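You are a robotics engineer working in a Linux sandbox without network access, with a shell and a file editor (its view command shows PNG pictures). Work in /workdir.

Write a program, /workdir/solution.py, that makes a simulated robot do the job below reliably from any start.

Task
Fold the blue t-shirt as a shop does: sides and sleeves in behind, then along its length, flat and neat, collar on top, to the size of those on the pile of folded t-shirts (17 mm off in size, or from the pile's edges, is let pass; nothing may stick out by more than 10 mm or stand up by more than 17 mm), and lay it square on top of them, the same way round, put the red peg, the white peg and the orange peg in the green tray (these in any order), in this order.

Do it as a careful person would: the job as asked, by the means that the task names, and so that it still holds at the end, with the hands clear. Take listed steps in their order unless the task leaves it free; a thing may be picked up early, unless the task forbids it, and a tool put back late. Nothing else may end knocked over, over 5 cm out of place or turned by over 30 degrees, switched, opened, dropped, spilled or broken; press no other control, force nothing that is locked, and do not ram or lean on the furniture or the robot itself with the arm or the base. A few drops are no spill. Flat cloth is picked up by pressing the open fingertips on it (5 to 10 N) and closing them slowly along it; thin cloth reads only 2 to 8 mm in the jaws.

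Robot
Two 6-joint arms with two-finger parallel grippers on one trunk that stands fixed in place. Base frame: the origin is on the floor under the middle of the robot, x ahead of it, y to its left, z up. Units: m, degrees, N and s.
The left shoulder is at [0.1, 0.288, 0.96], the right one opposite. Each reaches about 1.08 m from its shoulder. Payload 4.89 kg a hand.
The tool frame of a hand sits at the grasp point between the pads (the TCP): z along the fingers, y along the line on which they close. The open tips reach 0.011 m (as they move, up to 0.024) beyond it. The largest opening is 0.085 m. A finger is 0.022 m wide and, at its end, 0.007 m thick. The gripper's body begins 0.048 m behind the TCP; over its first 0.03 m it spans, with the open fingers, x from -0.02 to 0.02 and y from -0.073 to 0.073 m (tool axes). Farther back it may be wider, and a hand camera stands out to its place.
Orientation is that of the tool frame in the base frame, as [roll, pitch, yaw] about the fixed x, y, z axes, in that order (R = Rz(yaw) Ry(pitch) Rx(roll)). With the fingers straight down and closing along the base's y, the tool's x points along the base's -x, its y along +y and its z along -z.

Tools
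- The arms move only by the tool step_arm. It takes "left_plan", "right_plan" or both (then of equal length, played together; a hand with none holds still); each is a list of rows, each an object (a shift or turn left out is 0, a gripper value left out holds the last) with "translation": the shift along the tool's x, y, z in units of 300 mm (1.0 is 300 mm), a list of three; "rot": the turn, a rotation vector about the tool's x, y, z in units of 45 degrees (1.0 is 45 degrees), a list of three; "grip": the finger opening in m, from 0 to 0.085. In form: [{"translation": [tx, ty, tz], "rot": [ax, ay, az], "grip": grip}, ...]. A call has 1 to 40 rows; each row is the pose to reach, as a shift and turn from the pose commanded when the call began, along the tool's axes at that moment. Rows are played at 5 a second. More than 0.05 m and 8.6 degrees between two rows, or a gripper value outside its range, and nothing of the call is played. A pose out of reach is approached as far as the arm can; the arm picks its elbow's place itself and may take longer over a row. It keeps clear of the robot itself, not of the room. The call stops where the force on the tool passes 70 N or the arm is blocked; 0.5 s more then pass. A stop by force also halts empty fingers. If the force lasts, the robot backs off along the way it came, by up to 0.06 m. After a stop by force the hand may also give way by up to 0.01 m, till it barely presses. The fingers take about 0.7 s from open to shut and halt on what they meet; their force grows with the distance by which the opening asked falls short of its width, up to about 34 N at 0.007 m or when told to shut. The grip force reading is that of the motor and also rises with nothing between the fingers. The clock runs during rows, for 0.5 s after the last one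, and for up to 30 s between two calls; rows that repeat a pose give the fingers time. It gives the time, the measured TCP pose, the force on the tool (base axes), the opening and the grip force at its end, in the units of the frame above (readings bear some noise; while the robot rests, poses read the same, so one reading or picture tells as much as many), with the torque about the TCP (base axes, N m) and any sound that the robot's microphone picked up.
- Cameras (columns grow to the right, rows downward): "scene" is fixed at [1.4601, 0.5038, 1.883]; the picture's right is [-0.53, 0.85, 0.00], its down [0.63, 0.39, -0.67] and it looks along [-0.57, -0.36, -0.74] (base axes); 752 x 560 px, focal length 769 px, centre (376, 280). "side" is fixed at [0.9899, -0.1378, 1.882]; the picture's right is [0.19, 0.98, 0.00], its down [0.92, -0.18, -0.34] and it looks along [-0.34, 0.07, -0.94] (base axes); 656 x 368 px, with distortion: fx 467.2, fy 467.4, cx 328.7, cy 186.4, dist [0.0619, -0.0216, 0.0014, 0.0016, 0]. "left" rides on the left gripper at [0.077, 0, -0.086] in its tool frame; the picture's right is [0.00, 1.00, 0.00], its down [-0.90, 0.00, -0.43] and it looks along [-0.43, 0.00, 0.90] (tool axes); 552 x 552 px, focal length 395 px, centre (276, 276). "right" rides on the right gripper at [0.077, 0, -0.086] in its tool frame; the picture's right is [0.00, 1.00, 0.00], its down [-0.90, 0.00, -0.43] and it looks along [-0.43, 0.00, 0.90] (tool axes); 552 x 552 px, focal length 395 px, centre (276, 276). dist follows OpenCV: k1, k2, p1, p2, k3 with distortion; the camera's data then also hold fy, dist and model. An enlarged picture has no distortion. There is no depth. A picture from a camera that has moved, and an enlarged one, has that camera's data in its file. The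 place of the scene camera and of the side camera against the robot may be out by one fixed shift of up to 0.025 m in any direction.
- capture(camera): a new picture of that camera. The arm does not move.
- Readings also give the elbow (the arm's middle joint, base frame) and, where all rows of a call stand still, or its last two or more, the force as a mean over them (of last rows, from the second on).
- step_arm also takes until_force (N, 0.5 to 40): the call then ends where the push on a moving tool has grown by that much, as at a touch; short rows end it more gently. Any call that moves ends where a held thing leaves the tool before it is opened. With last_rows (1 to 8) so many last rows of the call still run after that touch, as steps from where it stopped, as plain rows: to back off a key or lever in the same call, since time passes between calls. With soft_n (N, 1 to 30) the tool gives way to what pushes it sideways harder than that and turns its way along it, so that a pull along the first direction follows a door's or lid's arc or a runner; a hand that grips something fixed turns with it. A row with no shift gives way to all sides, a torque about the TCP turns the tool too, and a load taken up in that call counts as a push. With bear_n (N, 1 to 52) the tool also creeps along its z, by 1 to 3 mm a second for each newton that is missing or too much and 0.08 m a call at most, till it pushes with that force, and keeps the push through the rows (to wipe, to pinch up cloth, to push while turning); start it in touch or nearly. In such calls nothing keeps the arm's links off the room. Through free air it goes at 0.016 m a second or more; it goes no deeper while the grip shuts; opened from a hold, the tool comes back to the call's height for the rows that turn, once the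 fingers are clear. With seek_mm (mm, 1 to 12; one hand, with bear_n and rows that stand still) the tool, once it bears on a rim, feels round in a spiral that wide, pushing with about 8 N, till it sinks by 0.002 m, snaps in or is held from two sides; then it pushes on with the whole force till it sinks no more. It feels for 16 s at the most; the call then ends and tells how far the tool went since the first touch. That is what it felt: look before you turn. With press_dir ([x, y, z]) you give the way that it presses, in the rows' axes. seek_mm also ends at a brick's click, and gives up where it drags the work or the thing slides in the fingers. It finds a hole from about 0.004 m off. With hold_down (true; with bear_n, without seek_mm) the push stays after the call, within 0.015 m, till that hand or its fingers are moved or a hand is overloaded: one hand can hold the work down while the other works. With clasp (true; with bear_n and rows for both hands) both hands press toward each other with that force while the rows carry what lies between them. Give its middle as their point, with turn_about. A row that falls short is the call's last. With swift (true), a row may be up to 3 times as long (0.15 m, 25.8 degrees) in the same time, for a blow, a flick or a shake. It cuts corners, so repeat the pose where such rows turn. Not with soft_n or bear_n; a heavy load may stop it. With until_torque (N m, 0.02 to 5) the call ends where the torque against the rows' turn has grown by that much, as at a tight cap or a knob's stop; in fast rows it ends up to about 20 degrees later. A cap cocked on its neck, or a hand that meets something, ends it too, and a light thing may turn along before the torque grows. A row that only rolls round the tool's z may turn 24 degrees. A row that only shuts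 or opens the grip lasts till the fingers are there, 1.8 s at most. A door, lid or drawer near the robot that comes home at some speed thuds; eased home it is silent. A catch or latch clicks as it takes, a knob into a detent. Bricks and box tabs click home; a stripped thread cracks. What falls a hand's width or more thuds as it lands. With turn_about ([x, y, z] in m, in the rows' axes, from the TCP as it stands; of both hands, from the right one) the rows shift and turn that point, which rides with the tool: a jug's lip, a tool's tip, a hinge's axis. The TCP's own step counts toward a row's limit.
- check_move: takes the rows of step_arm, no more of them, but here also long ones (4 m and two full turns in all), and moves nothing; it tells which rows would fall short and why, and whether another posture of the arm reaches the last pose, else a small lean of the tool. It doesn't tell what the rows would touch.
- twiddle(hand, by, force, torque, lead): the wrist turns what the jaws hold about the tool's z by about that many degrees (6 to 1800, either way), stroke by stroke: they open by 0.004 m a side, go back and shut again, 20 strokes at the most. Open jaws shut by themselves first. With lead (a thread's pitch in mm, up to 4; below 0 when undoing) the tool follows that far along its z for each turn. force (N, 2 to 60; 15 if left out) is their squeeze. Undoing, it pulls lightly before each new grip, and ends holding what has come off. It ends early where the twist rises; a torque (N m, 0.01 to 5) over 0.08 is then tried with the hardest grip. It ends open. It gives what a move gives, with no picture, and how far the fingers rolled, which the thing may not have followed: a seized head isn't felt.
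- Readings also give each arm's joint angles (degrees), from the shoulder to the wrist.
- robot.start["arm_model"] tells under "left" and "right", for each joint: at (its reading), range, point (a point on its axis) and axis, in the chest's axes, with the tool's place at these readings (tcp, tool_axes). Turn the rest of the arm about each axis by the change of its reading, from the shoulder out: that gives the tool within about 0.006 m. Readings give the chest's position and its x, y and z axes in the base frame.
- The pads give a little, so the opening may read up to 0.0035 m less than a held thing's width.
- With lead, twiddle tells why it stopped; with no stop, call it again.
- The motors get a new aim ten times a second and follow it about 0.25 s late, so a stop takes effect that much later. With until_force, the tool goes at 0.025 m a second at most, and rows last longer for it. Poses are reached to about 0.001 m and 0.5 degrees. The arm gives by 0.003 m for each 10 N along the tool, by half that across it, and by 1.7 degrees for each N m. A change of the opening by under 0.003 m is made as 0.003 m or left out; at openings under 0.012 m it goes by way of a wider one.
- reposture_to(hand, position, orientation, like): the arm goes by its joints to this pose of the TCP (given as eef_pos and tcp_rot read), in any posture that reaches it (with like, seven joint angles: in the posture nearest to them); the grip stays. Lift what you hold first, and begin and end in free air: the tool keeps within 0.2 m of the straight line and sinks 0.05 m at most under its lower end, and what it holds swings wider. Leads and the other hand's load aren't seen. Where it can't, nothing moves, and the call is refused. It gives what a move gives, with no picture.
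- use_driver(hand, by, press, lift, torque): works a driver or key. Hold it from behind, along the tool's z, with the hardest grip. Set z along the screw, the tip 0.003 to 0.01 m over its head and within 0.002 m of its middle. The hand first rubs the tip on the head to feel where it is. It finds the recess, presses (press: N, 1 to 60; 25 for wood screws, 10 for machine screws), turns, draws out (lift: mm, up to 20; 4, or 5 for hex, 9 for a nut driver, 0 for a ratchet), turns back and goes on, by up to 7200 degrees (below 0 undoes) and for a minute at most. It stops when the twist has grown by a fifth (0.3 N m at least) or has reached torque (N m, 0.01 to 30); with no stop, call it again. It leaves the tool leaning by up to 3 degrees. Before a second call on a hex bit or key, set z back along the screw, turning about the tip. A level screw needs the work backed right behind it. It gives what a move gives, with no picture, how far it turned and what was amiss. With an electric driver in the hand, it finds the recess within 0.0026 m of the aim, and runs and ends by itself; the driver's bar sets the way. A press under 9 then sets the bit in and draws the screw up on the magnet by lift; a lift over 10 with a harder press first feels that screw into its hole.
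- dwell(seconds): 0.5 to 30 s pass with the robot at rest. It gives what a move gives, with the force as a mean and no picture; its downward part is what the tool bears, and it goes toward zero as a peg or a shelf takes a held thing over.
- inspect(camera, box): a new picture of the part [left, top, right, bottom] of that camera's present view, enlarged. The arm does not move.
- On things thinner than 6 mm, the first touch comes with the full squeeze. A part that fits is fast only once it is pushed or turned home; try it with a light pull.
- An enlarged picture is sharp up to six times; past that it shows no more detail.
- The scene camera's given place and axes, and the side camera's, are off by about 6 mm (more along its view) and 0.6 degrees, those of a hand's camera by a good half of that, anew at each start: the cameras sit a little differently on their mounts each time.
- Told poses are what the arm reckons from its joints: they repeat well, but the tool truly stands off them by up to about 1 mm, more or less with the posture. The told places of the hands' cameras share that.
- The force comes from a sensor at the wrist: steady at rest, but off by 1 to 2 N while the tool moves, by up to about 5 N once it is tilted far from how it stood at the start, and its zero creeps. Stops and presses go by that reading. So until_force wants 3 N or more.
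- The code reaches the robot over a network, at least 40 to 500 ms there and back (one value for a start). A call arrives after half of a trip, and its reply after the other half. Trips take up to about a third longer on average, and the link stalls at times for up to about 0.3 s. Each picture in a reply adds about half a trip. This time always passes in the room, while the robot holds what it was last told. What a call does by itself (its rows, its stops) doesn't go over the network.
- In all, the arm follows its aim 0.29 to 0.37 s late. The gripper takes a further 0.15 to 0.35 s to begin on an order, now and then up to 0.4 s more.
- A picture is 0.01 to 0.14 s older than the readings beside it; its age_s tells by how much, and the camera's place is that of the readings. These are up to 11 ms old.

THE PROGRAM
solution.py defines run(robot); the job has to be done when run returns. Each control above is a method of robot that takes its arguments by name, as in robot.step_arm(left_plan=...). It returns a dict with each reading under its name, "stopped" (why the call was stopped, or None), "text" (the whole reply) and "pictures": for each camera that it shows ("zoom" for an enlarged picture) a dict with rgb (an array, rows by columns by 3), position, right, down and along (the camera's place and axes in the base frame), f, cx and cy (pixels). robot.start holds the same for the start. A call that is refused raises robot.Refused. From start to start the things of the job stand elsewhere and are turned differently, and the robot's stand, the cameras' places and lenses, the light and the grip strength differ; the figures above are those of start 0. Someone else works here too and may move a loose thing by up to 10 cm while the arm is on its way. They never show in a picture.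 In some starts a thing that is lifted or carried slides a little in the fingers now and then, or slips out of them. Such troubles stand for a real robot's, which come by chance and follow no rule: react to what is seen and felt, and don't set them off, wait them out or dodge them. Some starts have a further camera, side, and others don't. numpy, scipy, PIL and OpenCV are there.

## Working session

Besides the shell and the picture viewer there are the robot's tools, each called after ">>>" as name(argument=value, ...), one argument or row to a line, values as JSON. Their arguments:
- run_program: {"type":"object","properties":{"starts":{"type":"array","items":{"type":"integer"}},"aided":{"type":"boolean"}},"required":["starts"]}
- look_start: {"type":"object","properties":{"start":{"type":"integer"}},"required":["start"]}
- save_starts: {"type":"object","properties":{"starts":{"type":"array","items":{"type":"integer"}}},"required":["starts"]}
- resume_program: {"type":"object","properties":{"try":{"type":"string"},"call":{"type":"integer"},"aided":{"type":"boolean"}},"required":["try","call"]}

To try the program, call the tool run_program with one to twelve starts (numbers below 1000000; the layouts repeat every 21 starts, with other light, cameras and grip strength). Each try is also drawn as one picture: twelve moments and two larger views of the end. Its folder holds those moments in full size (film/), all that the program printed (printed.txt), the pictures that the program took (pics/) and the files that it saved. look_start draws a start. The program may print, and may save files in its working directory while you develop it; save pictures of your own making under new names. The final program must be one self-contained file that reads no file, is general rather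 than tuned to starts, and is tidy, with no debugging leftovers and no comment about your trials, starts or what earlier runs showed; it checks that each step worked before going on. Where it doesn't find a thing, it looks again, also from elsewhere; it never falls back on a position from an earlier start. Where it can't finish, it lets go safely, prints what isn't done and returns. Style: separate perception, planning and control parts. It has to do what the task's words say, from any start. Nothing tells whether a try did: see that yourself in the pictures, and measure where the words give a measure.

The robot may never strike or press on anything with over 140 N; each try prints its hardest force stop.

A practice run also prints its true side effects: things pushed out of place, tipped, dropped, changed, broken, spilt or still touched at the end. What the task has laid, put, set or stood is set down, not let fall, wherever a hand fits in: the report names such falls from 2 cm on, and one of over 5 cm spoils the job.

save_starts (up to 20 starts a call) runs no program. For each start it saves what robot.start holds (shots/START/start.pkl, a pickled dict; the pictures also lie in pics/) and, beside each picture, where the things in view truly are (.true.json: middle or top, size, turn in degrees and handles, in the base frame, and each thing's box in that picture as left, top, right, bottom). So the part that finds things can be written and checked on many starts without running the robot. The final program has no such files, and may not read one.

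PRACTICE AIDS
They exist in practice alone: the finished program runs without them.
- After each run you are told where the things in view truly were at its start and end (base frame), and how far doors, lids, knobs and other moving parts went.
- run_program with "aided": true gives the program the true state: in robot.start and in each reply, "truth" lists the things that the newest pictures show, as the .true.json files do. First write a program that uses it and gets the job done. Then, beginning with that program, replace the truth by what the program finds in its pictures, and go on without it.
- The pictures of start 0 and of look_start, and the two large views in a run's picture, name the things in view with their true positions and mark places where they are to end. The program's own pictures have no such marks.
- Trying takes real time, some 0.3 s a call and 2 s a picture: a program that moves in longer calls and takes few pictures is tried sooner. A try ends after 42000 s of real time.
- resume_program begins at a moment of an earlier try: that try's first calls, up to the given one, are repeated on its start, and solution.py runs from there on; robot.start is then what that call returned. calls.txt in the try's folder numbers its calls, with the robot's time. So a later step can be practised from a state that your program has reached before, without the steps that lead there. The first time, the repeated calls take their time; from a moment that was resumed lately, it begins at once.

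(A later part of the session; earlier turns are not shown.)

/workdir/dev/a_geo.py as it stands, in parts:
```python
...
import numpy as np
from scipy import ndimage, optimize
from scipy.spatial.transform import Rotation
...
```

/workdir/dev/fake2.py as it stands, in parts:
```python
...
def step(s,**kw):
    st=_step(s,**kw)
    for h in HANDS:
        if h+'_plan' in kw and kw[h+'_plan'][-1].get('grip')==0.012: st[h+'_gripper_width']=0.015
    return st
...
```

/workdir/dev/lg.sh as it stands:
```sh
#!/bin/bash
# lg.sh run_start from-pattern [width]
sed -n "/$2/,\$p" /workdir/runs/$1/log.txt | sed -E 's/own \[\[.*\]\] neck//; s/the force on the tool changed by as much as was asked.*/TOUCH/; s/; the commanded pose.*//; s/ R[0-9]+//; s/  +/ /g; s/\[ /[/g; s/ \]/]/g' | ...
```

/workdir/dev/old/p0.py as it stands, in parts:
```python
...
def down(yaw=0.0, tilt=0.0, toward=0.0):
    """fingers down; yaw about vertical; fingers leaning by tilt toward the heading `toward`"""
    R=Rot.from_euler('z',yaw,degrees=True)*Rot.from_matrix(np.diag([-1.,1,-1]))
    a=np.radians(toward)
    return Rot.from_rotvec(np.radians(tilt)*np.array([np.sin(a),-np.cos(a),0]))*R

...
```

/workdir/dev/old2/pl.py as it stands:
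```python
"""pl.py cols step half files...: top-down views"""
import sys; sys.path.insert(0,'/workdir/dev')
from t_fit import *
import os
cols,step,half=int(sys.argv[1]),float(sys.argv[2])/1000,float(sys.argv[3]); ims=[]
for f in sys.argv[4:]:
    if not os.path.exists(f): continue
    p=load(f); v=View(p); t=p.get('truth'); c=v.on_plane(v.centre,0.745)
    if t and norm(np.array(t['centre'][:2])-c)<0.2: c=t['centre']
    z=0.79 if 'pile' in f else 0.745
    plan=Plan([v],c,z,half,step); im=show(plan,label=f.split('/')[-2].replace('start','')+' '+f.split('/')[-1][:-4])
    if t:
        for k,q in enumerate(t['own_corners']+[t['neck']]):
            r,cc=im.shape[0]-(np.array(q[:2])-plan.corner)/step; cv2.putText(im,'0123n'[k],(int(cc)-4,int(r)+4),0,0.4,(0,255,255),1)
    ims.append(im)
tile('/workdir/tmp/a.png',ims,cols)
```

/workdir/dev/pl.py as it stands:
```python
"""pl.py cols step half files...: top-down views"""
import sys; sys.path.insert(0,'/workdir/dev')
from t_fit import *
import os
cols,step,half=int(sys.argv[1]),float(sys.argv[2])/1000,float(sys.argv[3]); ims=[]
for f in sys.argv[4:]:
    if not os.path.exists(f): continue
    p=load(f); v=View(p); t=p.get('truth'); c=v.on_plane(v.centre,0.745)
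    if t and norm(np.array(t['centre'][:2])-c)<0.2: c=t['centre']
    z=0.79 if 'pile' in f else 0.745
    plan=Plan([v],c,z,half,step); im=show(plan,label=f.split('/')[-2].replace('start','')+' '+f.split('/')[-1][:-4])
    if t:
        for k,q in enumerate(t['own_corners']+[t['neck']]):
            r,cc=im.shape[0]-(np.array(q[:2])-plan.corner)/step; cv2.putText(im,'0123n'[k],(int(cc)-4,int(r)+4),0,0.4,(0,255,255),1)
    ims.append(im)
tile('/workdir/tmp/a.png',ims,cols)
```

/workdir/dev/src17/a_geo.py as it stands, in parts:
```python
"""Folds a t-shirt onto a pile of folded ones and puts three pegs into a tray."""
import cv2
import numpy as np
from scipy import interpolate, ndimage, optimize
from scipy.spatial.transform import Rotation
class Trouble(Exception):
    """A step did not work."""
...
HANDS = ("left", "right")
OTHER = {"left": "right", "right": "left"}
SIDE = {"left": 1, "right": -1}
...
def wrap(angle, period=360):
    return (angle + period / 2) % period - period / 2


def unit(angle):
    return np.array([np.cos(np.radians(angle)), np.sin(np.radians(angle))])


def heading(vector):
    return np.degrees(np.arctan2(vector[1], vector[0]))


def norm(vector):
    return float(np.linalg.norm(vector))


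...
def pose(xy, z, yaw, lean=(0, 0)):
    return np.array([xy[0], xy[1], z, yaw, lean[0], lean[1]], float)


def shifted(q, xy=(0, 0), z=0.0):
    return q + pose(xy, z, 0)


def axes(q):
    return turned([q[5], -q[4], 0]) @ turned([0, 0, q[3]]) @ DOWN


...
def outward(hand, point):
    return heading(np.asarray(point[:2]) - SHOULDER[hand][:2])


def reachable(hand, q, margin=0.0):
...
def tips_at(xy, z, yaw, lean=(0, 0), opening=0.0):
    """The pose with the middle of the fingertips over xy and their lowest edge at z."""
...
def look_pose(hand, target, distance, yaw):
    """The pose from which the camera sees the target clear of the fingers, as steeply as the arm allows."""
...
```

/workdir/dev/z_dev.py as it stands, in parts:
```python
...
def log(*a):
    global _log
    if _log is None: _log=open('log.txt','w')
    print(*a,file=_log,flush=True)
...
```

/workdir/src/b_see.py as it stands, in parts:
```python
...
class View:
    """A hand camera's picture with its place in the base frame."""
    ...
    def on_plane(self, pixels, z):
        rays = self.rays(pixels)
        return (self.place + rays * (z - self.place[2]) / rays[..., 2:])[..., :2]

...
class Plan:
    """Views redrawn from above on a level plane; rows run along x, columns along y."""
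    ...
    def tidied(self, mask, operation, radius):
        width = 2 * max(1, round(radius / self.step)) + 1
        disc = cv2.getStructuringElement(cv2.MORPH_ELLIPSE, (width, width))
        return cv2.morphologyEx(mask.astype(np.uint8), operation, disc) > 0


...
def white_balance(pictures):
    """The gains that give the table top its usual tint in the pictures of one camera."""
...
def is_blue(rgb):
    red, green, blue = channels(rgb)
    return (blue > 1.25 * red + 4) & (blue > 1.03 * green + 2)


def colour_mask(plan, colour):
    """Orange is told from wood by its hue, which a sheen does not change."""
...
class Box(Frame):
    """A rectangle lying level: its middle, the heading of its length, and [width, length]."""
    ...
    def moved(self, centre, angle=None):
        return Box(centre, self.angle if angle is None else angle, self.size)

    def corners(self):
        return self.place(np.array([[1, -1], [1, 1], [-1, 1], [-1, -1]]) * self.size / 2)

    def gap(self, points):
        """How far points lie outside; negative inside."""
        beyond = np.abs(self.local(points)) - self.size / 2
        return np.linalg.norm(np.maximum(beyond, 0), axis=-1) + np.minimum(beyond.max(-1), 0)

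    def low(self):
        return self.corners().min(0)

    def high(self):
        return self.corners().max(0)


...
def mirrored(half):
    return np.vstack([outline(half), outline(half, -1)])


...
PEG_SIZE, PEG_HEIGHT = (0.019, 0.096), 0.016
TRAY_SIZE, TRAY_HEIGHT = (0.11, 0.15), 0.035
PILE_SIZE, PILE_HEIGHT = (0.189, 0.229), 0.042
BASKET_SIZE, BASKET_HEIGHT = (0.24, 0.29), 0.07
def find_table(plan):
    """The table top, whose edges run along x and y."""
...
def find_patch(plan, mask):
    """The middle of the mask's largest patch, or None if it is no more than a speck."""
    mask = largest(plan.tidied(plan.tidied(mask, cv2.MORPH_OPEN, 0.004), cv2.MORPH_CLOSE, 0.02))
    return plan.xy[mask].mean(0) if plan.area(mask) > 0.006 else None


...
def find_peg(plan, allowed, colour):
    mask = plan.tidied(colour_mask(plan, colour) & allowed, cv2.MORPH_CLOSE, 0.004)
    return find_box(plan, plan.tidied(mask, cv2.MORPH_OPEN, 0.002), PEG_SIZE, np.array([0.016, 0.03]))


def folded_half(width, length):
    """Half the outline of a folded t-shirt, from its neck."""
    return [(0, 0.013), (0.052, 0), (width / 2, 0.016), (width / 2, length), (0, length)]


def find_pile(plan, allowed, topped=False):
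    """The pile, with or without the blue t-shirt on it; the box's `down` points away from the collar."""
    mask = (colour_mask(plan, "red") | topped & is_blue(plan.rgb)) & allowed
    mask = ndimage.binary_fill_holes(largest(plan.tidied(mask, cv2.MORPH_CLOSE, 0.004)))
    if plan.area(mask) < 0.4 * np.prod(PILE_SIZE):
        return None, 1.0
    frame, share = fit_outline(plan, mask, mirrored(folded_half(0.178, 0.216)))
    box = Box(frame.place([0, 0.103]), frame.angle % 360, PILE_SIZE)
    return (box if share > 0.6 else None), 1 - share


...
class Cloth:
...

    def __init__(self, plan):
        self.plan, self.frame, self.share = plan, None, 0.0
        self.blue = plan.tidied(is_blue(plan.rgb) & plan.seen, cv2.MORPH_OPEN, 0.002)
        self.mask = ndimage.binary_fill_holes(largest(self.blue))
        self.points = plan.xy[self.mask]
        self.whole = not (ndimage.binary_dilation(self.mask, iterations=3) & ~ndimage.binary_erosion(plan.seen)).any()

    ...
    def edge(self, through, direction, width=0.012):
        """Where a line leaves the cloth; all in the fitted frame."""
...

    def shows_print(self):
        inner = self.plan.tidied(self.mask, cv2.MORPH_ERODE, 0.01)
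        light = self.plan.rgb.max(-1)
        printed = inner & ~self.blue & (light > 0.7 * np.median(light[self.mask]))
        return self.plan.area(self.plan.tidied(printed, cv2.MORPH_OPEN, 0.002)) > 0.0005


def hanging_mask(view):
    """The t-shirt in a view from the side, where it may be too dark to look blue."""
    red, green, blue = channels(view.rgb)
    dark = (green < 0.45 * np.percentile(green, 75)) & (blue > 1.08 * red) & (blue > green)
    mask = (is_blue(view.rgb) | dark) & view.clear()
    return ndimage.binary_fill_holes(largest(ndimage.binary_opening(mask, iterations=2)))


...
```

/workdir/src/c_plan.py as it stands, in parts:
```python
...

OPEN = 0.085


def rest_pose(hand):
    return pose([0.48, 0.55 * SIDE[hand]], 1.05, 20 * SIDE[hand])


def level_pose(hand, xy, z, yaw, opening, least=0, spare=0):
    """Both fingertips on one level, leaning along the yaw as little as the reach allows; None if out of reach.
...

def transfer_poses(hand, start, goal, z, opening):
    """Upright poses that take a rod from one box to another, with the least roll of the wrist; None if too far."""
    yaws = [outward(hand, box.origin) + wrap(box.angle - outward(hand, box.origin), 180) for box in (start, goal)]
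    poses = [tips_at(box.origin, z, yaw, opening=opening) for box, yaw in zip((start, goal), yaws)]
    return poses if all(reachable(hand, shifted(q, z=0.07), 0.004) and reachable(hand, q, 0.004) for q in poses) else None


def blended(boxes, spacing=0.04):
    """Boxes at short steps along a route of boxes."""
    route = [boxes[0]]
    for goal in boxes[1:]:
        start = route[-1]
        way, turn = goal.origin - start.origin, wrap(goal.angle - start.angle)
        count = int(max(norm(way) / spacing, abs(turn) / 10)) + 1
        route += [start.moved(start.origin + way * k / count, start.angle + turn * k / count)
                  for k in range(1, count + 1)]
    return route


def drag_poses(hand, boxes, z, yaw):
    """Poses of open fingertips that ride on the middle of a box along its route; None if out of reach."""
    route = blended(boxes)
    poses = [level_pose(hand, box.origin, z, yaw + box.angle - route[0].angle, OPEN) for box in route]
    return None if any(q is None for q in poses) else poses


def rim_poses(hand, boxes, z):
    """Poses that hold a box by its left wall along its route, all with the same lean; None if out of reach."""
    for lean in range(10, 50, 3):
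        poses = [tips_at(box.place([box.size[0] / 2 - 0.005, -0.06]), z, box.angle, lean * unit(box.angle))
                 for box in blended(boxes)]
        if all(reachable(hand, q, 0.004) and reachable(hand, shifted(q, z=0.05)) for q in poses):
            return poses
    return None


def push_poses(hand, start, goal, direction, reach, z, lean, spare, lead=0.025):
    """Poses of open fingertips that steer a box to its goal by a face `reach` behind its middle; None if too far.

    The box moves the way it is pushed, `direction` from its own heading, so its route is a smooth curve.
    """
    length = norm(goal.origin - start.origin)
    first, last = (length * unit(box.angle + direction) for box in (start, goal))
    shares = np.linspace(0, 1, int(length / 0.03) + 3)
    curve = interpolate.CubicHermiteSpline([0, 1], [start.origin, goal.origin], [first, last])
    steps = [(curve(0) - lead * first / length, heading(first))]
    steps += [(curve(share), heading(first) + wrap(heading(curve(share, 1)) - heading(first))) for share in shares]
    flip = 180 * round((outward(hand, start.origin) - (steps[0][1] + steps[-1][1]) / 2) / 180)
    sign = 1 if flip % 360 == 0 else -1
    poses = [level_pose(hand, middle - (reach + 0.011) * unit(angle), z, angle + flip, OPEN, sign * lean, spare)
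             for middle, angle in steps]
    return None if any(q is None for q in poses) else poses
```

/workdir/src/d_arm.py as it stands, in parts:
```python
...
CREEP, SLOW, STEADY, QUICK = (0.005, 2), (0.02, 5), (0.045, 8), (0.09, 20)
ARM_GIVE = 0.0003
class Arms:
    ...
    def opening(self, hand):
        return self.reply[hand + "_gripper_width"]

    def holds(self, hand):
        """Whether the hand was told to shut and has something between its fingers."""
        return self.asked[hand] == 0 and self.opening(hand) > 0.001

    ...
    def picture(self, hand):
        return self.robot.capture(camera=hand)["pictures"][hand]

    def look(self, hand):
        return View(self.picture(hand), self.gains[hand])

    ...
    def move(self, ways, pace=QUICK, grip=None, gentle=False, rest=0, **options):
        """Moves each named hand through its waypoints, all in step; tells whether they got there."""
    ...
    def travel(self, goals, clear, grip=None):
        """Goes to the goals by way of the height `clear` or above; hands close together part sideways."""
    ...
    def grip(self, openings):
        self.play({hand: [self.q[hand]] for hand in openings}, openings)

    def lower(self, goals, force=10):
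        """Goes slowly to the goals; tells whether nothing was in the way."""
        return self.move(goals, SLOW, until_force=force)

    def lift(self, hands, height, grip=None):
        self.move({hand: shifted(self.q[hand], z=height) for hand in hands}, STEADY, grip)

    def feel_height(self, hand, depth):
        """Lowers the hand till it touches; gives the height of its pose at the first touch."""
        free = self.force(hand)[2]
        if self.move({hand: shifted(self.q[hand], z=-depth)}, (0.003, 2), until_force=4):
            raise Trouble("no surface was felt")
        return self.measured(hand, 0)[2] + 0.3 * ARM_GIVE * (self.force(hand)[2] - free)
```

```bash
cd /workdir && python dev/pl.py 3 1.6 0.36 runs/017_start17/v*_d1.png runs/017_start17/v*_d2.png runs/017_start17/v*_side.png runs/017_start17/v*_one.png runs/017_start17/v*_strip.png; dev/lg.sh 017_start17 "PIC.*d2" 190 | tail -90
```

```text
#95 PIC right d2 [0.788, -0.204, 0.742] top 0.769
 fit [0.795 -0.207] 136.0 -1 0.97
#96 t192+4.1 6r | l [0.63 0.181 0.802] [91 0 0] F[-0.2 0.5 0.5] w0.04 | r [0.842 -0.076 0.803] [-44 0 0] F[0.1 0.1 0.1] w0.0405 
#97 t196+4.0 3r | l [0.63 0.181 0.746] [91 0 0] F[-0.3 0.5 1.] w0.04 | r [0.842 -0.076 0.746] [-44 0 0] F[-0.1 0. 1.] w0.0405 
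#98 t198+1.1 1r | l [0.63 0.18 0.744] [91 0 0] F[-0.3 0.4 5.9] w0.0405 | r [0.842 -0.076 0.745] [-44 0 0] F[-1.2 -0.4 7.2] w0.0407 
#99 t204+5.9 1r | l [0.631 0.181 0.745] [91 0 0] F[1.3 -0.5 7.8] w0.0024 | r [0.842 -0.076 0.747] [-44 0 0] F[0.9 0.8 8.5] w0.004 
#100 t206+2.9 10r | l [0.781 0.165 1.19] [90 30 0] F[-1. 0.2 -0.2] w0.0024 | r [0.782 -0.166 1.19] [-90 30 0] F[0.7 1.6 0.4] w0.004 
#101 t209+2.2 11r | l [0.782 0.189 1.19] [90 30 0] F[-1. -1.4 -0.1] w0.0024 | r [0.782 -0.19 1.19] [-90 30 0] F[1.1 1.8 0.7] w0.004 stopped in row 8 (left hand): TOUCH
 span 0.3789966294771681
#102 PIC scene sidehang [0.784, -0.228, 1.066] top 1.21
#103 t211+2.8 7r | l [1.036 0.186 1.161] [90 42 -6] F[-1.5 -1.6 0.1] w0.0024 | r [1.036 -0.186 1.161] [-90 42 5] F[1.5 2.3 1.2] w0.004 
#104 t216+4.3 17r | l [0.626 0.188 0.757] [90 38 0] F[-0.6 -0.9 0.3] w0.0024 | r [0.627 -0.186 0.757] [-90 38 0] F[1.7 2.3 1.3] w0.004 
#105 t217+1.5 3r | l [0.626 0.187 0.761] [90 38 0] F[-1.2 -0.7 0.1] w0.0284 | r [0.627 -0.186 0.761] [-90 38 0] F[2. 1.8 1.2] w0.0279 
#106 t218+1.2 1r | l [0.602 0.187 0.791] [90 38 0] F[-0.8 -1.4 0.4] w0.0284 | r [0.601 -0.186 0.791] [-90 38 0] F[1.6 1.9 1.9] w0.0279 
#107 t222+3.4 7r | r [0.724 -0.065 1.197] [1 2 8] F[-0.1 0. 0.5] w0.0847 
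#108 PIC right side [0.739, -0.234, 0.742] top 0.766
 fit [0.734 -0.242] 86.7 -1 0.95
 print True
#109 t226+4.1 8r | l [0.852 0.156 0.803] [86 0 0] F[-0.3 0.1 0.5] w0.0405 | r [0.833 -0.207 0.804] [-93 0 0] F[-0.3 0.3 0.5] w0.04 
#110 t230+4.0 3r | l [0.852 0.157 0.747] [86 0 0] F[-0.2 0.3 0.4] w0.0405 | r [0.833 -0.207 0.748] [-93 0 0] F[0.4 0.2 0.5] w0.04 
#111 t231+1.1 1r | l [0.853 0.155 0.745] [87 0 0] F[-0.8 0.7 5.4] w0.0407 | r [0.833 -0.207 0.745] [-93 0 0] F[-0.6 -0.1 6.6] w0.04 
#112 t237+5.8 1r | l [0.853 0.156 0.746] [87 0 0] F[-0.7 0.6 7.2] w0.0053 | r [0.833 -0.206 0.747] [-93 0 0] F[-1.3 0. 8.3] w0.0035 
#113 t239+2.5 8r | l [0.782 0.175 1.13] [90 30 0] F[-1.1 -0.3 -0.4] w0.0044 | r [0.782 -0.174 1.131] [-90 30 0] F[1.4 1.7 0.2] w0.0035 
#114 t242+2.5 11r | l [0.781 0.203 1.131] [90 30 0] F[-0.9 -2.7 0.] w0.0044 | r [0.781 -0.202 1.131] [-90 30 0] F[1.7 3.5 0.9] w0.0035 stopped in row 9 (left hand): TOUCH
 span 0.40455727388928425
#115 PIC scene sidehang [0.788, -0.226, 1.051] top 1.141
#116 t244+2.5 6r | l [0.976 0.2 1.101] [90 30 0] F[-1.4 -2.4 -0.5] w0.0044 | r [0.976 -0.2 1.101] [-90 30 0] F[1.1 2.6 0.5] w0.0035 
#117 t248+3.9 15r | l [0.628 0.201 0.756] [90 38 0] F[-1.1 -2. 0.8] w0.0044 | r [0.627 -0.198 0.757] [-90 38 0] F[2. 3.1 1.] w0.0035 
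#118 t250+1.5 3r | l [0.628 0.202 0.76] [90 38 0] F[-1.1 -0.3 0.3] w0.0284 | r [0.627 -0.198 0.761] [-90 38 0] F[1.4 2.3 1.2] w0.0284 
#119 t251+1.1 1r | l [0.603 0.202 0.79] [90 38 0] F[-1. -1.1 0.4] w0.0284 | r [0.602 -0.199 0.791] [-90 38 0] F[1.8 1.9 1.9] w0.0284 
#120 t253+2.5 7r | r [0.751 -0.049 1.14] [1 0 7] F[0.3 0. 0.2] w0.0851 
#121 PIC right one [0.697, -0.218, 0.742] top 0.76
 fit [0.694 -0.225] 87.6 -1 0.7
 near [-0.024 -0.084] corner [0.156 0.429]
 cuff [0.214 0.127]
#122 t258+4.4 8r | l [0.856 0.179 0.805] [87 0 0] F[0.2 0.7 0.1] w0.0356 | r [0.914 -0.108 0.804] [-93 0 0] F[0.6 0.3 -0.1] w0.0352 
#123 t262+4.0 3r | l [0.855 0.179 0.748] [87 0 0] F[-0.5 0.2 0.9] w0.0356 | r [0.914 -0.108 0.749] [-93 0 0] F[0. -0.1 0.5] w0.0352 
#124 t263+1.1 1r | l [0.856 0.178 0.745] [87 0 0] F[-0.2 0.2 4.9] w0.0356 | r [0.914 -0.108 0.746] [-93 0 0] F[0.9 0.3 3.9] w0.0352 
#125 t264+1.1 1r | r [0.914 -0.108 0.746] [-93 0 0] F[0.7 0.2 5.8] w0.0352 
#126 t265+1.0 1r | l [0.856 0.178 0.745] [87 0 1] F[-0.7 0. 5.5] w0.0356 
#127 t267+1.7 1r | l [0.856 0.178 0.746] [87 0 0] F[-1.2 0.2 7.8] w0.0033 | r [0.914 -0.107 0.747] [-93 0 0] F[-1.1 0.1 8.] w0.0044 
#128 t270+3.7 14r | l [0.753 0.183 0.76] [87 40 -1] F[-1.2 -1.5 0.7] w0.0033 | r [0.683 -0.097 0.761] [-92 40 -2] F[1.7 2.4 1.6] w0.0044 
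#129 t272+1.5 3r | l [0.754 0.183 0.763] [87 40 -1] F[-1.2 -0.6 0.4] w0.0253 | r [0.684 -0.097 0.764] [-92 40 -2] F[1.9 2.3 1.5] w0.0253 
#130 t274+2.7 9r | l [0.682 0.186 0.788] [87 13 0] F[0.7 0.1 0.4] w0.0253 | r [0.612 -0.094 0.788] [-93 12 -1] F[0.4 0.4 0.9] w0.0253 
#131 t278+3.3 7r | r [0.748 -0.018 1.064] [0 -7 3] F[-0.5 -0.3 0.1] w0.0851 
#132 PIC right strip [0.7, -0.214, 0.742] top 0.768
 fit [0.697 -0.214] 86.5 1 0.64
 hem 0.4217368451873428 edges [[0.089, 0.093, 0.091, 0.09, 0.092], [-0.068, -0.076, -0.079, -0.082, -0.078]]
#133 t281+3.5 7r | l [0.738 0.239 0.92] [0 0 0] F[-0.5 0.8 0.1] w0.0405 | r [0.655 0.197 0.889] [-4 24 -2] F[1.4 1.3 0.7] w0.04 
TROUBLE an arm was stopped on its way: None
#134 PIC scene trouble [0.7, -0.214, 0.742] top 0.768
```

View /workdir/tmp/a.png

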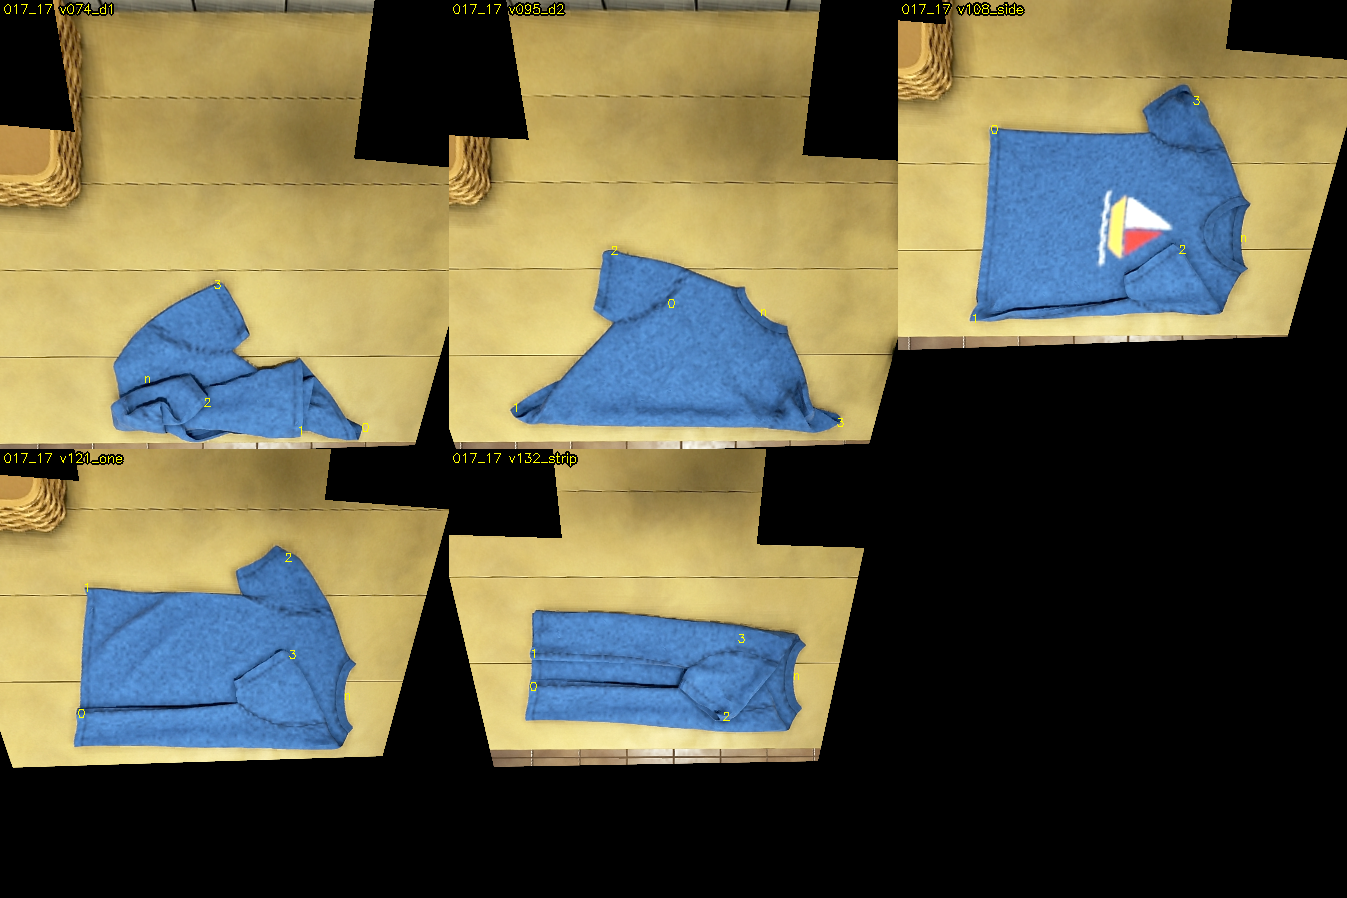

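```bash
cd /workdir && python - <<'E'
import re
p='src/c_plan.py'; s=open(p).read()
a=s.index('def transfer_poses'); b=s.index('def blended')
s=s[:a]+'''def grasp_poses(hand, boxes, z, opening):
    """Poses that hold a rod across its middle at each box, all with the same lean; None if out of reach."""
    yaws = [outward(hand, box.origin) + wrap(box.angle - outward(hand, box.origin), 180) for box in boxes]
    for lean in (0, 12, 24):
        poses = [tips_at(box.origin, z, yaw, lean * unit(yaw), opening) for box, yaw in zip(boxes, yaws)]
        if all(reachable(hand, q, 0.004) and reachable(hand, shifted(q, z=0.07), 0.004) for q in poses):
            return poses
    return None


'''+s[b:]
a=s.index('def drag_poses'); b=s.index('def rim_poses')
s=s[:a]+'''def drag_poses(hand, boxes, z):
    """Poses of open fingertips that ride on the middle of a box along its route; None if out of reach."""
    route = blended(boxes)
    start = outward(hand, route[0].origin) - (route[-1].angle + route[0].angle) / 2
    for offset in (0, 20, -20, 40, -40, 60, -60):
        poses = [level_pose(hand, box.origin, z, start + offset + box.angle, OPEN) for box in route]
        if all(q is not None for q in poses):
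            return poses
    return None


'''+s[b:]
a=s.index('def push_poses')
s=s[:a]+'''def clearance(box, obstacles):
    return min(min(other.gap(box.corners()).min(), box.gap(other.corners()).min()) for other in obstacles)


def pushed(box, direction, first, turn, last):
    """The box after a straight, a bend and another straight, pushed `direction` from its own heading."""
    start, end = box.angle + direction, box.angle + direction + turn
    bend = np.sign(turn) * BEND_RADIUS * (unit(start + 90) - unit(end + 90))
    return box.moved(box.origin + first * unit(start) + bend + last * unit(end), box.angle + turn)


def push_poses(hand, route, direction, z):
    """Poses of open fingertips on the trailing face of a box, from a little behind it; None if out of reach."""
    reach = route[0].size[int(direction % 180 == 0)] / 2 + 0.011
    flip = 180 * round((outward(hand, route[0].origin) - direction - (route[0].angle + route[-1].angle) / 2) / 180)
    poses = []
    for box, lead in zip([route[0]] + route, [0.02] + [0] * len(route)):
        ahead = box.angle + direction
        poses.append(level_pose(hand, box.origin - (reach + lead) * unit(ahead), z, ahead + flip, OPEN,
                                -10 if flip % 360 else 10))
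        if poses[-1] is None:
            return None
    return poses


def plan_push(box, home, obstacles, top, z):
    """The hand, its poses and the outcome of the one push that brings a box nearest to its home."""
    options = []
    for direction, first, turn in itertools.product((0, 90, 180, 270), np.arange(0, 0.3, 0.015), range(-100, 101, 10)):
        bent = pushed(box, direction, first, turn, 0)
        left = max((home.origin - bent.origin) @ unit(bent.angle + direction), 0)
        for last in {left, left / 2, 0}:
            end = pushed(box, direction, first, turn, last)
            miss = norm(end.origin - home.origin) + 0.003 * max(abs(wrap(end.angle - home.angle)) - 10, 0)
            options.append((miss + 0.03 * (first + last) + 0.0001 * abs(turn), direction, first, turn, last))
    margin = min(0.018, clearance(box, obstacles) - 0.002)
    for _, direction, first, turn, last in sorted(options):
        route = blended([box] + [pushed(box, direction, first, part, 0) for part in np.linspace(0, turn, 1 + abs(turn) // 10)]
                        + [pushed(box, direction, first, turn, last)])
        if all(clearance(step, obstacles) > margin and top.gap(step.origin) < -0.09 for step in route):
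            for hand in ("right", "left"):
                poses = push_poses(hand, route, direction, z)
                if poses and min(clearance(Box(q, q[3], (0.1, 0.022)), obstacles) for q in poses) > 0.008:
                    return hand, poses, route[-1]
    raise Trouble("no way was found to push the pile")


def parking_spot(peg, lane, zone, obstacles, tray, top):
    """A place for a peg at the table's near edge, outside the zone and rather not beyond the tray."""
    spots = [Box([lane, y], 0, PEG_SIZE) for y in np.arange(top.low()[1] + 0.04, top.high()[1] - 0.035, 0.005)]

    def cost(spot):
        y = spot.origin[1]
        crowding = max(0.03 - clearance(spot, obstacles), 0) + 0.2 * max(min(y - zone[0], zone[1] - y) + 0.04, 0)
        return 500 * crowding + (y < tray.origin[1]) + abs(y - tray.origin[1])

    return min(spots, key=cost)
'''
s=s.replace('OPEN = 0.085\n','OPEN = 0.085\nBEND_RADIUS = 0.15\n')
s=s.replace('def parking_spot(peg, lane,','def parking_spot(lane,')
open(p,'w').write(s)

p='src/a_geo.py'; s=open(p).read()
s=s.replace('import cv2\n','import itertools\n\nimport cv2\n').replace('from scipy import interpolate, ndimage, optimize','from scipy import ndimage, optimize')
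s=s.replace('''def axes(q):''','''def at_height(q, z):
    return pose(q, z, q[3], q[4:])


def axes(q):''')
open(p,'w').write(s)

p='src/d_arm.py'; s=open(p).read()
s=s.replace('''        """Whether the hand was told to shut and has something between its fingers."""
        return self.asked[hand] == 0 and self.opening(hand) > 0.001''','''        """Whether the hand was told to close and has something between its fingers."""
        return self.asked[hand] < 0.02 and self.opening(hand) > self.asked[hand] + 0.0011''')
open(p,'w').write(s)

p='src/b_see.py'; s=open(p).read()
s=s.replace('''def find_pile(plan, allowed, topped=False):
    """The pile, with or without the blue t-shirt on it; the box's `down` points away from the collar."""''','''def find_pile(plan, allowed, topped=False, angles=range(0, 360, 4)):
    """The pile, with or without the blue t-shirt on it; the box's `down` points away from the collar."""''')
s=s.replace("mirrored(folded_half(0.178, 0.216)))","mirrored(folded_half(0.178, 0.216)), (1,), angles)")
s=s.replace('''    def __init__(self, plan):
        self.plan, self.frame, self.share = plan, None, 0.0
        self.blue = plan.tidied(is_blue(plan.rgb) & plan.seen, cv2.MORPH_OPEN, 0.002)''','''    def __init__(self, plan, allowed):
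        self.plan, self.frame, self.share = plan, None, 0.0
        self.blue = plan.tidied(is_blue(plan.rgb) & plan.seen & allowed, cv2.MORPH_OPEN, 0.002)''')
s=s.replace('''    def shows_print(self):''','''    def side(self, sign, downs):
        """How far across the cloth's edge lies on that side, at each distance down."""
        return np.array([self.edge([0, down], [sign, 0])[0] for down in downs])

    def length(self):
        return self.edge([0, 0.1], [0, 1], 0.05)[1]

    def hem_corner(self):
        hem = self.edge([0.11, 0.3], [0, 1])[1]
        return np.array([self.side(1, [hem - 0.025])[0], hem])

    def shows_print(self):''')
s=s.replace('''def hanging_mask(view):''','''def angles_near(angle, spread=30):
    return np.arange(angle - spread, angle + spread + 1, 3)


def hanging_mask(view):''')
open(p,'w').write(s)
E
cat > src/e_table.py <<'E'


# ---------------------------------------------------------------------------
# The job: the table and its rigid things
# ---------------------------------------------------------------------------

PEG_PLACES = {"red": 0.025, "white": -0.025, "orange": 0.0}
USUAL_TABLE_HEIGHT = 0.74


def nearer_hand(xy):
    return "left" if xy[1] > 0 else "right"


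class Table:
    """What stands on the table, and the moves that shift it."""

    def __init__(self, arms):
        self.arms, self.z = arms, USUAL_TABLE_HEIGHT
        self.pile = self.pile_home = self.basket_home = None
        self.topped = False
        pictures = self.scan(0.72)
        arms.gains = {hand: white_balance(pictures[hand]) for hand in HANDS}
        views = self.balanced(pictures)
        plan = self.overview(views)
        self.top = find_table(plan)
        self.edge = self.top.low()[0]
        allowed = self.top.gap(plan.xy) < 0
        self.basket = self.locate("basket", find_patch(plan, is_blue(plan.rgb) & allowed), find_basket, BASKET_HEIGHT)
        self.pile = self.locate("pile", find_patch(plan, colour_mask(plan, "red") & allowed), find_pile, PILE_HEIGHT)
        self.tray = self.search(views, find_tray, TRAY_HEIGHT) or self.locate("tray", None, find_tray, TRAY_HEIGHT)
        pegs = {colour: self.search(views, self.peg_finder(colour), PEG_HEIGHT) for colour in PEG_PLACES}
        self.pegs = {colour: peg for colour, peg in pegs.items() if peg}
        self.feel_top()

    def things(self, but=None):
        return [box for box in (self.tray, self.pile, self.basket, *self.pegs.values()) if box is not but]

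    def send(self, goals, grip=None):
        """Sends the named hands to their goals over the table; an idle hand makes room."""
        idle = {hand: rest_pose(hand) for hand in HANDS if not self.arms.holds(hand)}
        if idle or goals:
            self.arms.travel(idle | goals, self.z + 0.16, grip)

    # Looking

    def scan(self, x):
        pictures = {hand: [] for hand in HANDS}
        hands = [hand for hand in HANDS if not self.arms.holds(hand)]
        for y in (0.4, 0.0, -0.4) if len(hands) == 2 else (0.0,):
            self.arms.travel({hand: pose([x, y + 0.4 * SIDE[hand]], 1.2, 0, (-10, 0)) for hand in hands}, 1.0,
                             dict.fromkeys(hands, OPEN))
            for hand in hands:
                self.arms.robot.tag = 'scan'  #dev
                pictures[hand].append(self.arms.picture(hand))
        return pictures

    def balanced(self, pictures):
        return [View(picture, self.arms.gains[hand]) for hand in HANDS for picture in pictures[hand]]

    def overview(self, views):
        return Plan(views, (0.93, 0), self.z, np.array([0.5, 1.3]), 0.003)

    def search(self, views, finder, height):
        """The best find in any of the views."""
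        z = self.z + height - 0.004
        plans = [Plan([view], view.on_plane(view.centre, z), z, 0.45) for view in views]
        return min((finder(plan, self.top.gap(plan.xy) < 0) for plan in plans), key=lambda found: found[1])[0]

    def view(self, hand, xy, z, distance, yaw=0):
        self.send({hand: look_pose(hand, [*xy, z], distance, yaw)}, {hand: OPEN})
        return self.arms.look(hand)

    def locate(self, name, xy, finder, height, distance=0.42, hand=None):
        """Finds a thing where it is expected, from farther off and from other sides, or anywhere on the table."""
        z = self.z + height - 0.004
        for row in (None, 0.66, 0.84):
            if row:
                box = self.search(self.balanced(self.scan(row)), finder, height)
                xy = box and box.origin
            for farther, yaw, half in () if xy is None else ((0, 0, 0.26), (0.12, 50, 0.36), (0.12, -50, 0.36)):
                self.arms.robot.tag = 'the_' + name.replace(' ', '_')  #dev
                view = self.view(hand if hand and not row else self.free_hand(xy), xy, z, distance + farther, yaw)
                plan = Plan([view], xy, z, half, 0.0015)
                box = finder(plan, self.top.gap(plan.xy) < 0)[0]
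                if box:
                    log('   found', name, box.origin, round(box.angle, 1))  #dev
                    return box
        raise Trouble(f"the {name} was not found")

    def free_hand(self, xy):
        hand = nearer_hand(xy)
        return OTHER[hand] if self.arms.holds(hand) else hand

    def peg_finder(self, colour):
        return lambda plan, allowed: find_peg(plan, allowed & (self.pile.gap(plan.xy) > 0), colour)

    def see_peg(self, colour, hand=None):
        xy = self.pegs[colour].origin if colour in self.pegs else None
        self.pegs[colour] = self.locate(f"{colour} peg", xy, self.peg_finder(colour), PEG_HEIGHT, 0.28, hand)
        return self.pegs[colour]

    def see_tray(self):
        self.tray = self.locate("tray", self.tray.origin, find_tray, TRAY_HEIGHT, 0.28)
        return self.tray

    def see_pile(self):
        angles = angles_near(self.pile.angle, 60)
        self.pile = self.locate("pile", self.pile.origin, lambda *seen: find_pile(*seen, self.topped, angles),
                                PILE_HEIGHT + 0.008 * self.topped, 0.36)
        return self.pile

    def see_basket(self):
        self.basket = self.locate("basket", self.basket.origin, find_basket, BASKET_HEIGHT, hand="left")
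        return self.basket

    def free_spot(self):
        """A place that both hands reach and that is clear of everything."""
        spots = np.array([[self.edge + x, y] for x in (0.08, 0.14) for y in np.arange(-0.24, 0.25, 0.03)])
        room = np.min([box.gap(spots) for box in self.things()] + [0.04 - self.top.gap(spots)], axis=0)
        return spots[np.argmax(np.minimum(room, 0.11) - 0.05 * np.abs(spots[:, 1]))]

    def feel_top(self):
        start = tips_at(self.free_spot(), self.z + 0.04, 0, opening=0.04)
        hand = nearer_hand(start)
        self.send({hand: start}, {hand: 0.04})
        self.z += 0.04 + self.arms.feel_height(hand, 0.08) - start[2]
        log('table z', self.z, hand)  #dev

    # Pegs

    def park_pegs(self, zone):
        """Takes the pegs out of a stretch of the table."""
        for colour in sorted(self.pegs, key=lambda colour: self.pegs[colour].origin[1]):
            peg = self.pegs[colour]
            if peg.high()[1] > zone[0] - 0.02 and peg.low()[1] < zone[1] + 0.02:
                spot = parking_spot(self.edge + 0.07, zone, self.things(but=peg), self.tray, self.top)
                self.move_peg(colour, lambda: spot, lambda peg: norm(peg.origin - spot.origin) < 0.025)

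    def put_in_tray(self, colour):
        def place():
            tray = self.see_tray()
            return Box(tray.place([PEG_PLACES[colour] * np.sign(tray.across[0]), 0]), tray.angle, PEG_SIZE)

        self.move_peg(colour, place, lambda peg: self.tray.gap(peg.place([[0, 0.04], [0, -0.04]])).max() < -0.004, 0.004)

    def move_peg(self, colour, place, arrived, floor=0.0):
        """Takes a peg to a place, by way of a spot that both hands reach if need be."""
        if colour not in self.pegs:
            self.see_peg(colour)
        for attempt in range(10):
            goal, peg = place(), self.pegs[colour]
            hand = next((hand for hand in ("right", "left") if grasp_poses(hand, [peg, goal], self.z, 0.04)),
                        nearer_hand(peg.origin))
            peg = self.see_peg(colour, hand)
            if arrived(peg):
                return
            if self.cleared_of_basket(hand, colour):
                continue
            direct = grasp_poses(hand, [peg, goal], self.z + 0.003, 0.04)
            poses = direct or grasp_poses(hand, [peg, peg.moved(self.free_spot(), 0)], self.z + 0.003, 0.04)
            if poses:
                passes_tray = min(poses[0][1], poses[1][1]) < self.tray.high()[1] + 0.02
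                end = self.carry_peg(hand, poses[0], shifted(poses[1], z=floor if direct else 0),
                                     0.046 if passes_tray else 0.024)
                self.pegs[colour] = peg.moved(end[:2], end[3])
        raise Trouble(f"the {colour} peg could not be moved")

    def cleared_of_basket(self, hand, colour):
        """Slides a peg away from the basket if the hand would not fit between them; tells whether it had to."""
        peg = self.pegs[colour]
        gaps = self.basket.gap(peg.place([[0.07, 0.02], [0.07, -0.02], [-0.07, 0.02], [-0.07, -0.02]]))
        if gaps.min() > 0:
            return False
        self.pegs[colour] = goal = peg.moved(peg.place([(gaps.min() - 0.01) * (1 if np.argmin(gaps) < 2 else -1), 0]))
        yaw = outward(hand, peg.origin) + wrap(peg.angle + 90 - outward(hand, peg.origin), 180)
        self.slide(hand, [tips_at(box.origin, self.z + PEG_HEIGHT, yaw, opening=0.04) for box in (peg, goal)], 0.04, 4)
        return True

    def carry_peg(self, hand, start, goal, height):
        """Carries a peg low over the table and sets it down; gives the pose at which it left the hand."""
        arms = self.arms
        self.send({hand: shifted(start, z=0.035)}, {hand: 0.04})
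        if arms.lower({hand: start}):
            arms.grip({hand: 0.012})
        if arms.holds(hand):
            arms.move({hand: [at_height(q, start[2] + height) for q in (start, goal)]}, STEADY)
        if arms.holds(hand):
            arms.lower({hand: at_height(arms.q[hand], goal[2] - 0.002)}, 4)
        end = arms.q[hand]
        arms.grip({hand: max(arms.asked[hand], 0.025)})
        arms.lift([hand], 0.05)
        return end

    # Pile and basket

    def slide(self, hand, poses, opening, force):
        """Presses the open fingertips on a flat thing and takes it along through the poses."""
        self.send({hand: shifted(poses[0], z=0.04)}, {hand: opening})
        if not self.arms.lower({hand: shifted(poses[0], z=-0.02)}, 3):
            sunk = self.arms.q[hand][2] - poses[0][2] - force * ARM_GIVE
            self.arms.move({hand: [shifted(q, z=sunk) for q in [poses[0]] + poses]}, (0.015, 5), bear_n=force)
        self.arms.lift([hand], 0.05)

    def drag(self, boxes, height, force):
        first = nearer_hand((boxes[0].origin + boxes[-1].origin) / 2)
        for hand in (first, OTHER[first]):
            poses = drag_poses(hand, boxes, self.z + height)
            if poses:
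                return self.slide(hand, poses, OPEN, force)
        raise Trouble("a thing lies out of reach")

    def move_pile(self, goal):
        """Drags the bare pile to its goal, round the tray."""
        lane = self.tray.high()[0] + 0.165
        for _ in range(4):
            pile = self.see_pile()
            self.pile_home = self.pile_home or pile
            if norm(pile.origin - goal.origin) < 0.015 and abs(wrap(pile.angle - goal.angle)) < 6:
                return
            route = [pile, goal]
            if min(clearance(box, [self.tray]) for box in blended(route)) < 0.01 or abs(wrap(pile.angle - goal.angle)) > 40:
                route[1:1] = [pile.moved([max(pile.origin[0], lane), pile.origin[1]]), goal.moved([lane, goal.origin[1]])]
            self.drag(route, PILE_HEIGHT, 15)
            self.pile = goal
        raise Trouble("the pile could not be moved")

    def return_pile(self):
        """Pushes the pile back by its sides, so that what lies on it is not touched."""
        arms, home = self.arms, self.pile_home
        for _ in range(8 if home else 0):
            pile = self.see_pile()
            if norm(pile.origin - home.origin) < 0.025 and abs(wrap(pile.angle - home.angle)) < 20:
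                self.pile_home = None
                break
            hand, poses, end = plan_push(pile, home, self.things(but=pile), self.top, self.z + 0.003)
            log('   push', hand, end.origin, end.angle)  #dev
            self.send({hand: at_height(poses[0], self.z + 0.1)}, {hand: OPEN})
            if arms.lower({hand: poses[0]}):
                arms.move({hand: poses[1:]}, SLOW, gentle=True)
                arms.move({hand: shifted(arms.q[hand], 0.012 * unit(heading(poses[-1][:2] - end.origin)))}, SLOW)
                self.pile = end
            arms.lift([hand], 0.08)
        if self.pile_home:
            raise Trouble("the pile could not be pushed back")

    def move_basket(self, goal):
        """Slides the empty basket by its left wall."""
        arms, hand = self.arms, "left"
        for _ in range(4):
            basket = self.see_basket()
            self.basket_home = self.basket_home or basket
            if norm(basket.origin - goal.origin) < 0.02 and abs(basket.angle - goal.angle) < 12:
                return
            poses = rim_poses(hand, [basket, goal], self.z + BASKET_HEIGHT - 0.025)
            if not poses:
                break
            self.send({hand: shifted(poses[0], z=0.05)}, {hand: 0.05})
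            if arms.lower({hand: poses[0]}):
                arms.grip({hand: 0})
                arms.move({hand: poses}, SLOW)
                arms.grip({hand: 0.04})
                self.basket = goal
            arms.lift([hand], 0.06)
        raise Trouble("the basket could not be moved")

    def return_basket(self):
        if self.basket_home:
            self.move_basket(self.basket_home)
E
```

```text
(no output)
```

```bash
cd /workdir && wc -l src/* && grep -n "^def \|^class " src/c_plan.py && grep -n "def side\|def length\|def hem_corner\|def angles_near\|def __init__(self, plan" src/b_see.py && tail -5 src/e_table.py && grep -n "def at_height\|itertools" src/a_geo.py
```

```text
  146 src/a_geo.py
  408 src/b_see.py
  189 src/c_plan.py
  114 src/d_arm.py
  269 src/e_table.py
  267 src/f_shirt.py
 1393 total
11:def rest_pose(hand):
15:def level_pose(hand, xy, z, yaw, opening, least=0, spare=0):
28:def pinch_pose(hand, xy, z, closing, yaw_near, opening, least=0):
38:def hang_pose(hand, point, lean=None):
44:def side_look_pose(hand, target, turn):
52:def catch_pose(hand, tip, inward):
62:def pair(x, y, z, half, lean, edgewise):
73:def arc(start, end, z, yaw, lean):
82:def through(*stations):
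86:def by_side(points):
90:def grasp_poses(hand, boxes, z, opening):
100:def blended(boxes, spacing=0.04):
112:def drag_poses(hand, boxes, z):
123:def rim_poses(hand, boxes, z):
133:def clearance(box, obstacles):
137:def pushed(box, direction, first, turn, last):
144:def push_poses(hand, route, direction, z):
158:def plan_push(box, home, obstacles, top, z):
180:def parking_spot(lane, zone, obstacles, tray, top):
325:    def __init__(self, plan, allowed):
354:    def side(self, sign, downs):
358:    def length(self):
361:    def hem_corner(self):
372:def angles_near(angle, spread=30):
        raise Trouble("the basket could not be moved")

    def return_basket(self):
        if self.basket_home:
            self.move_basket(self.basket_home)
2:import itertools
67:def at_height(q, z):
```

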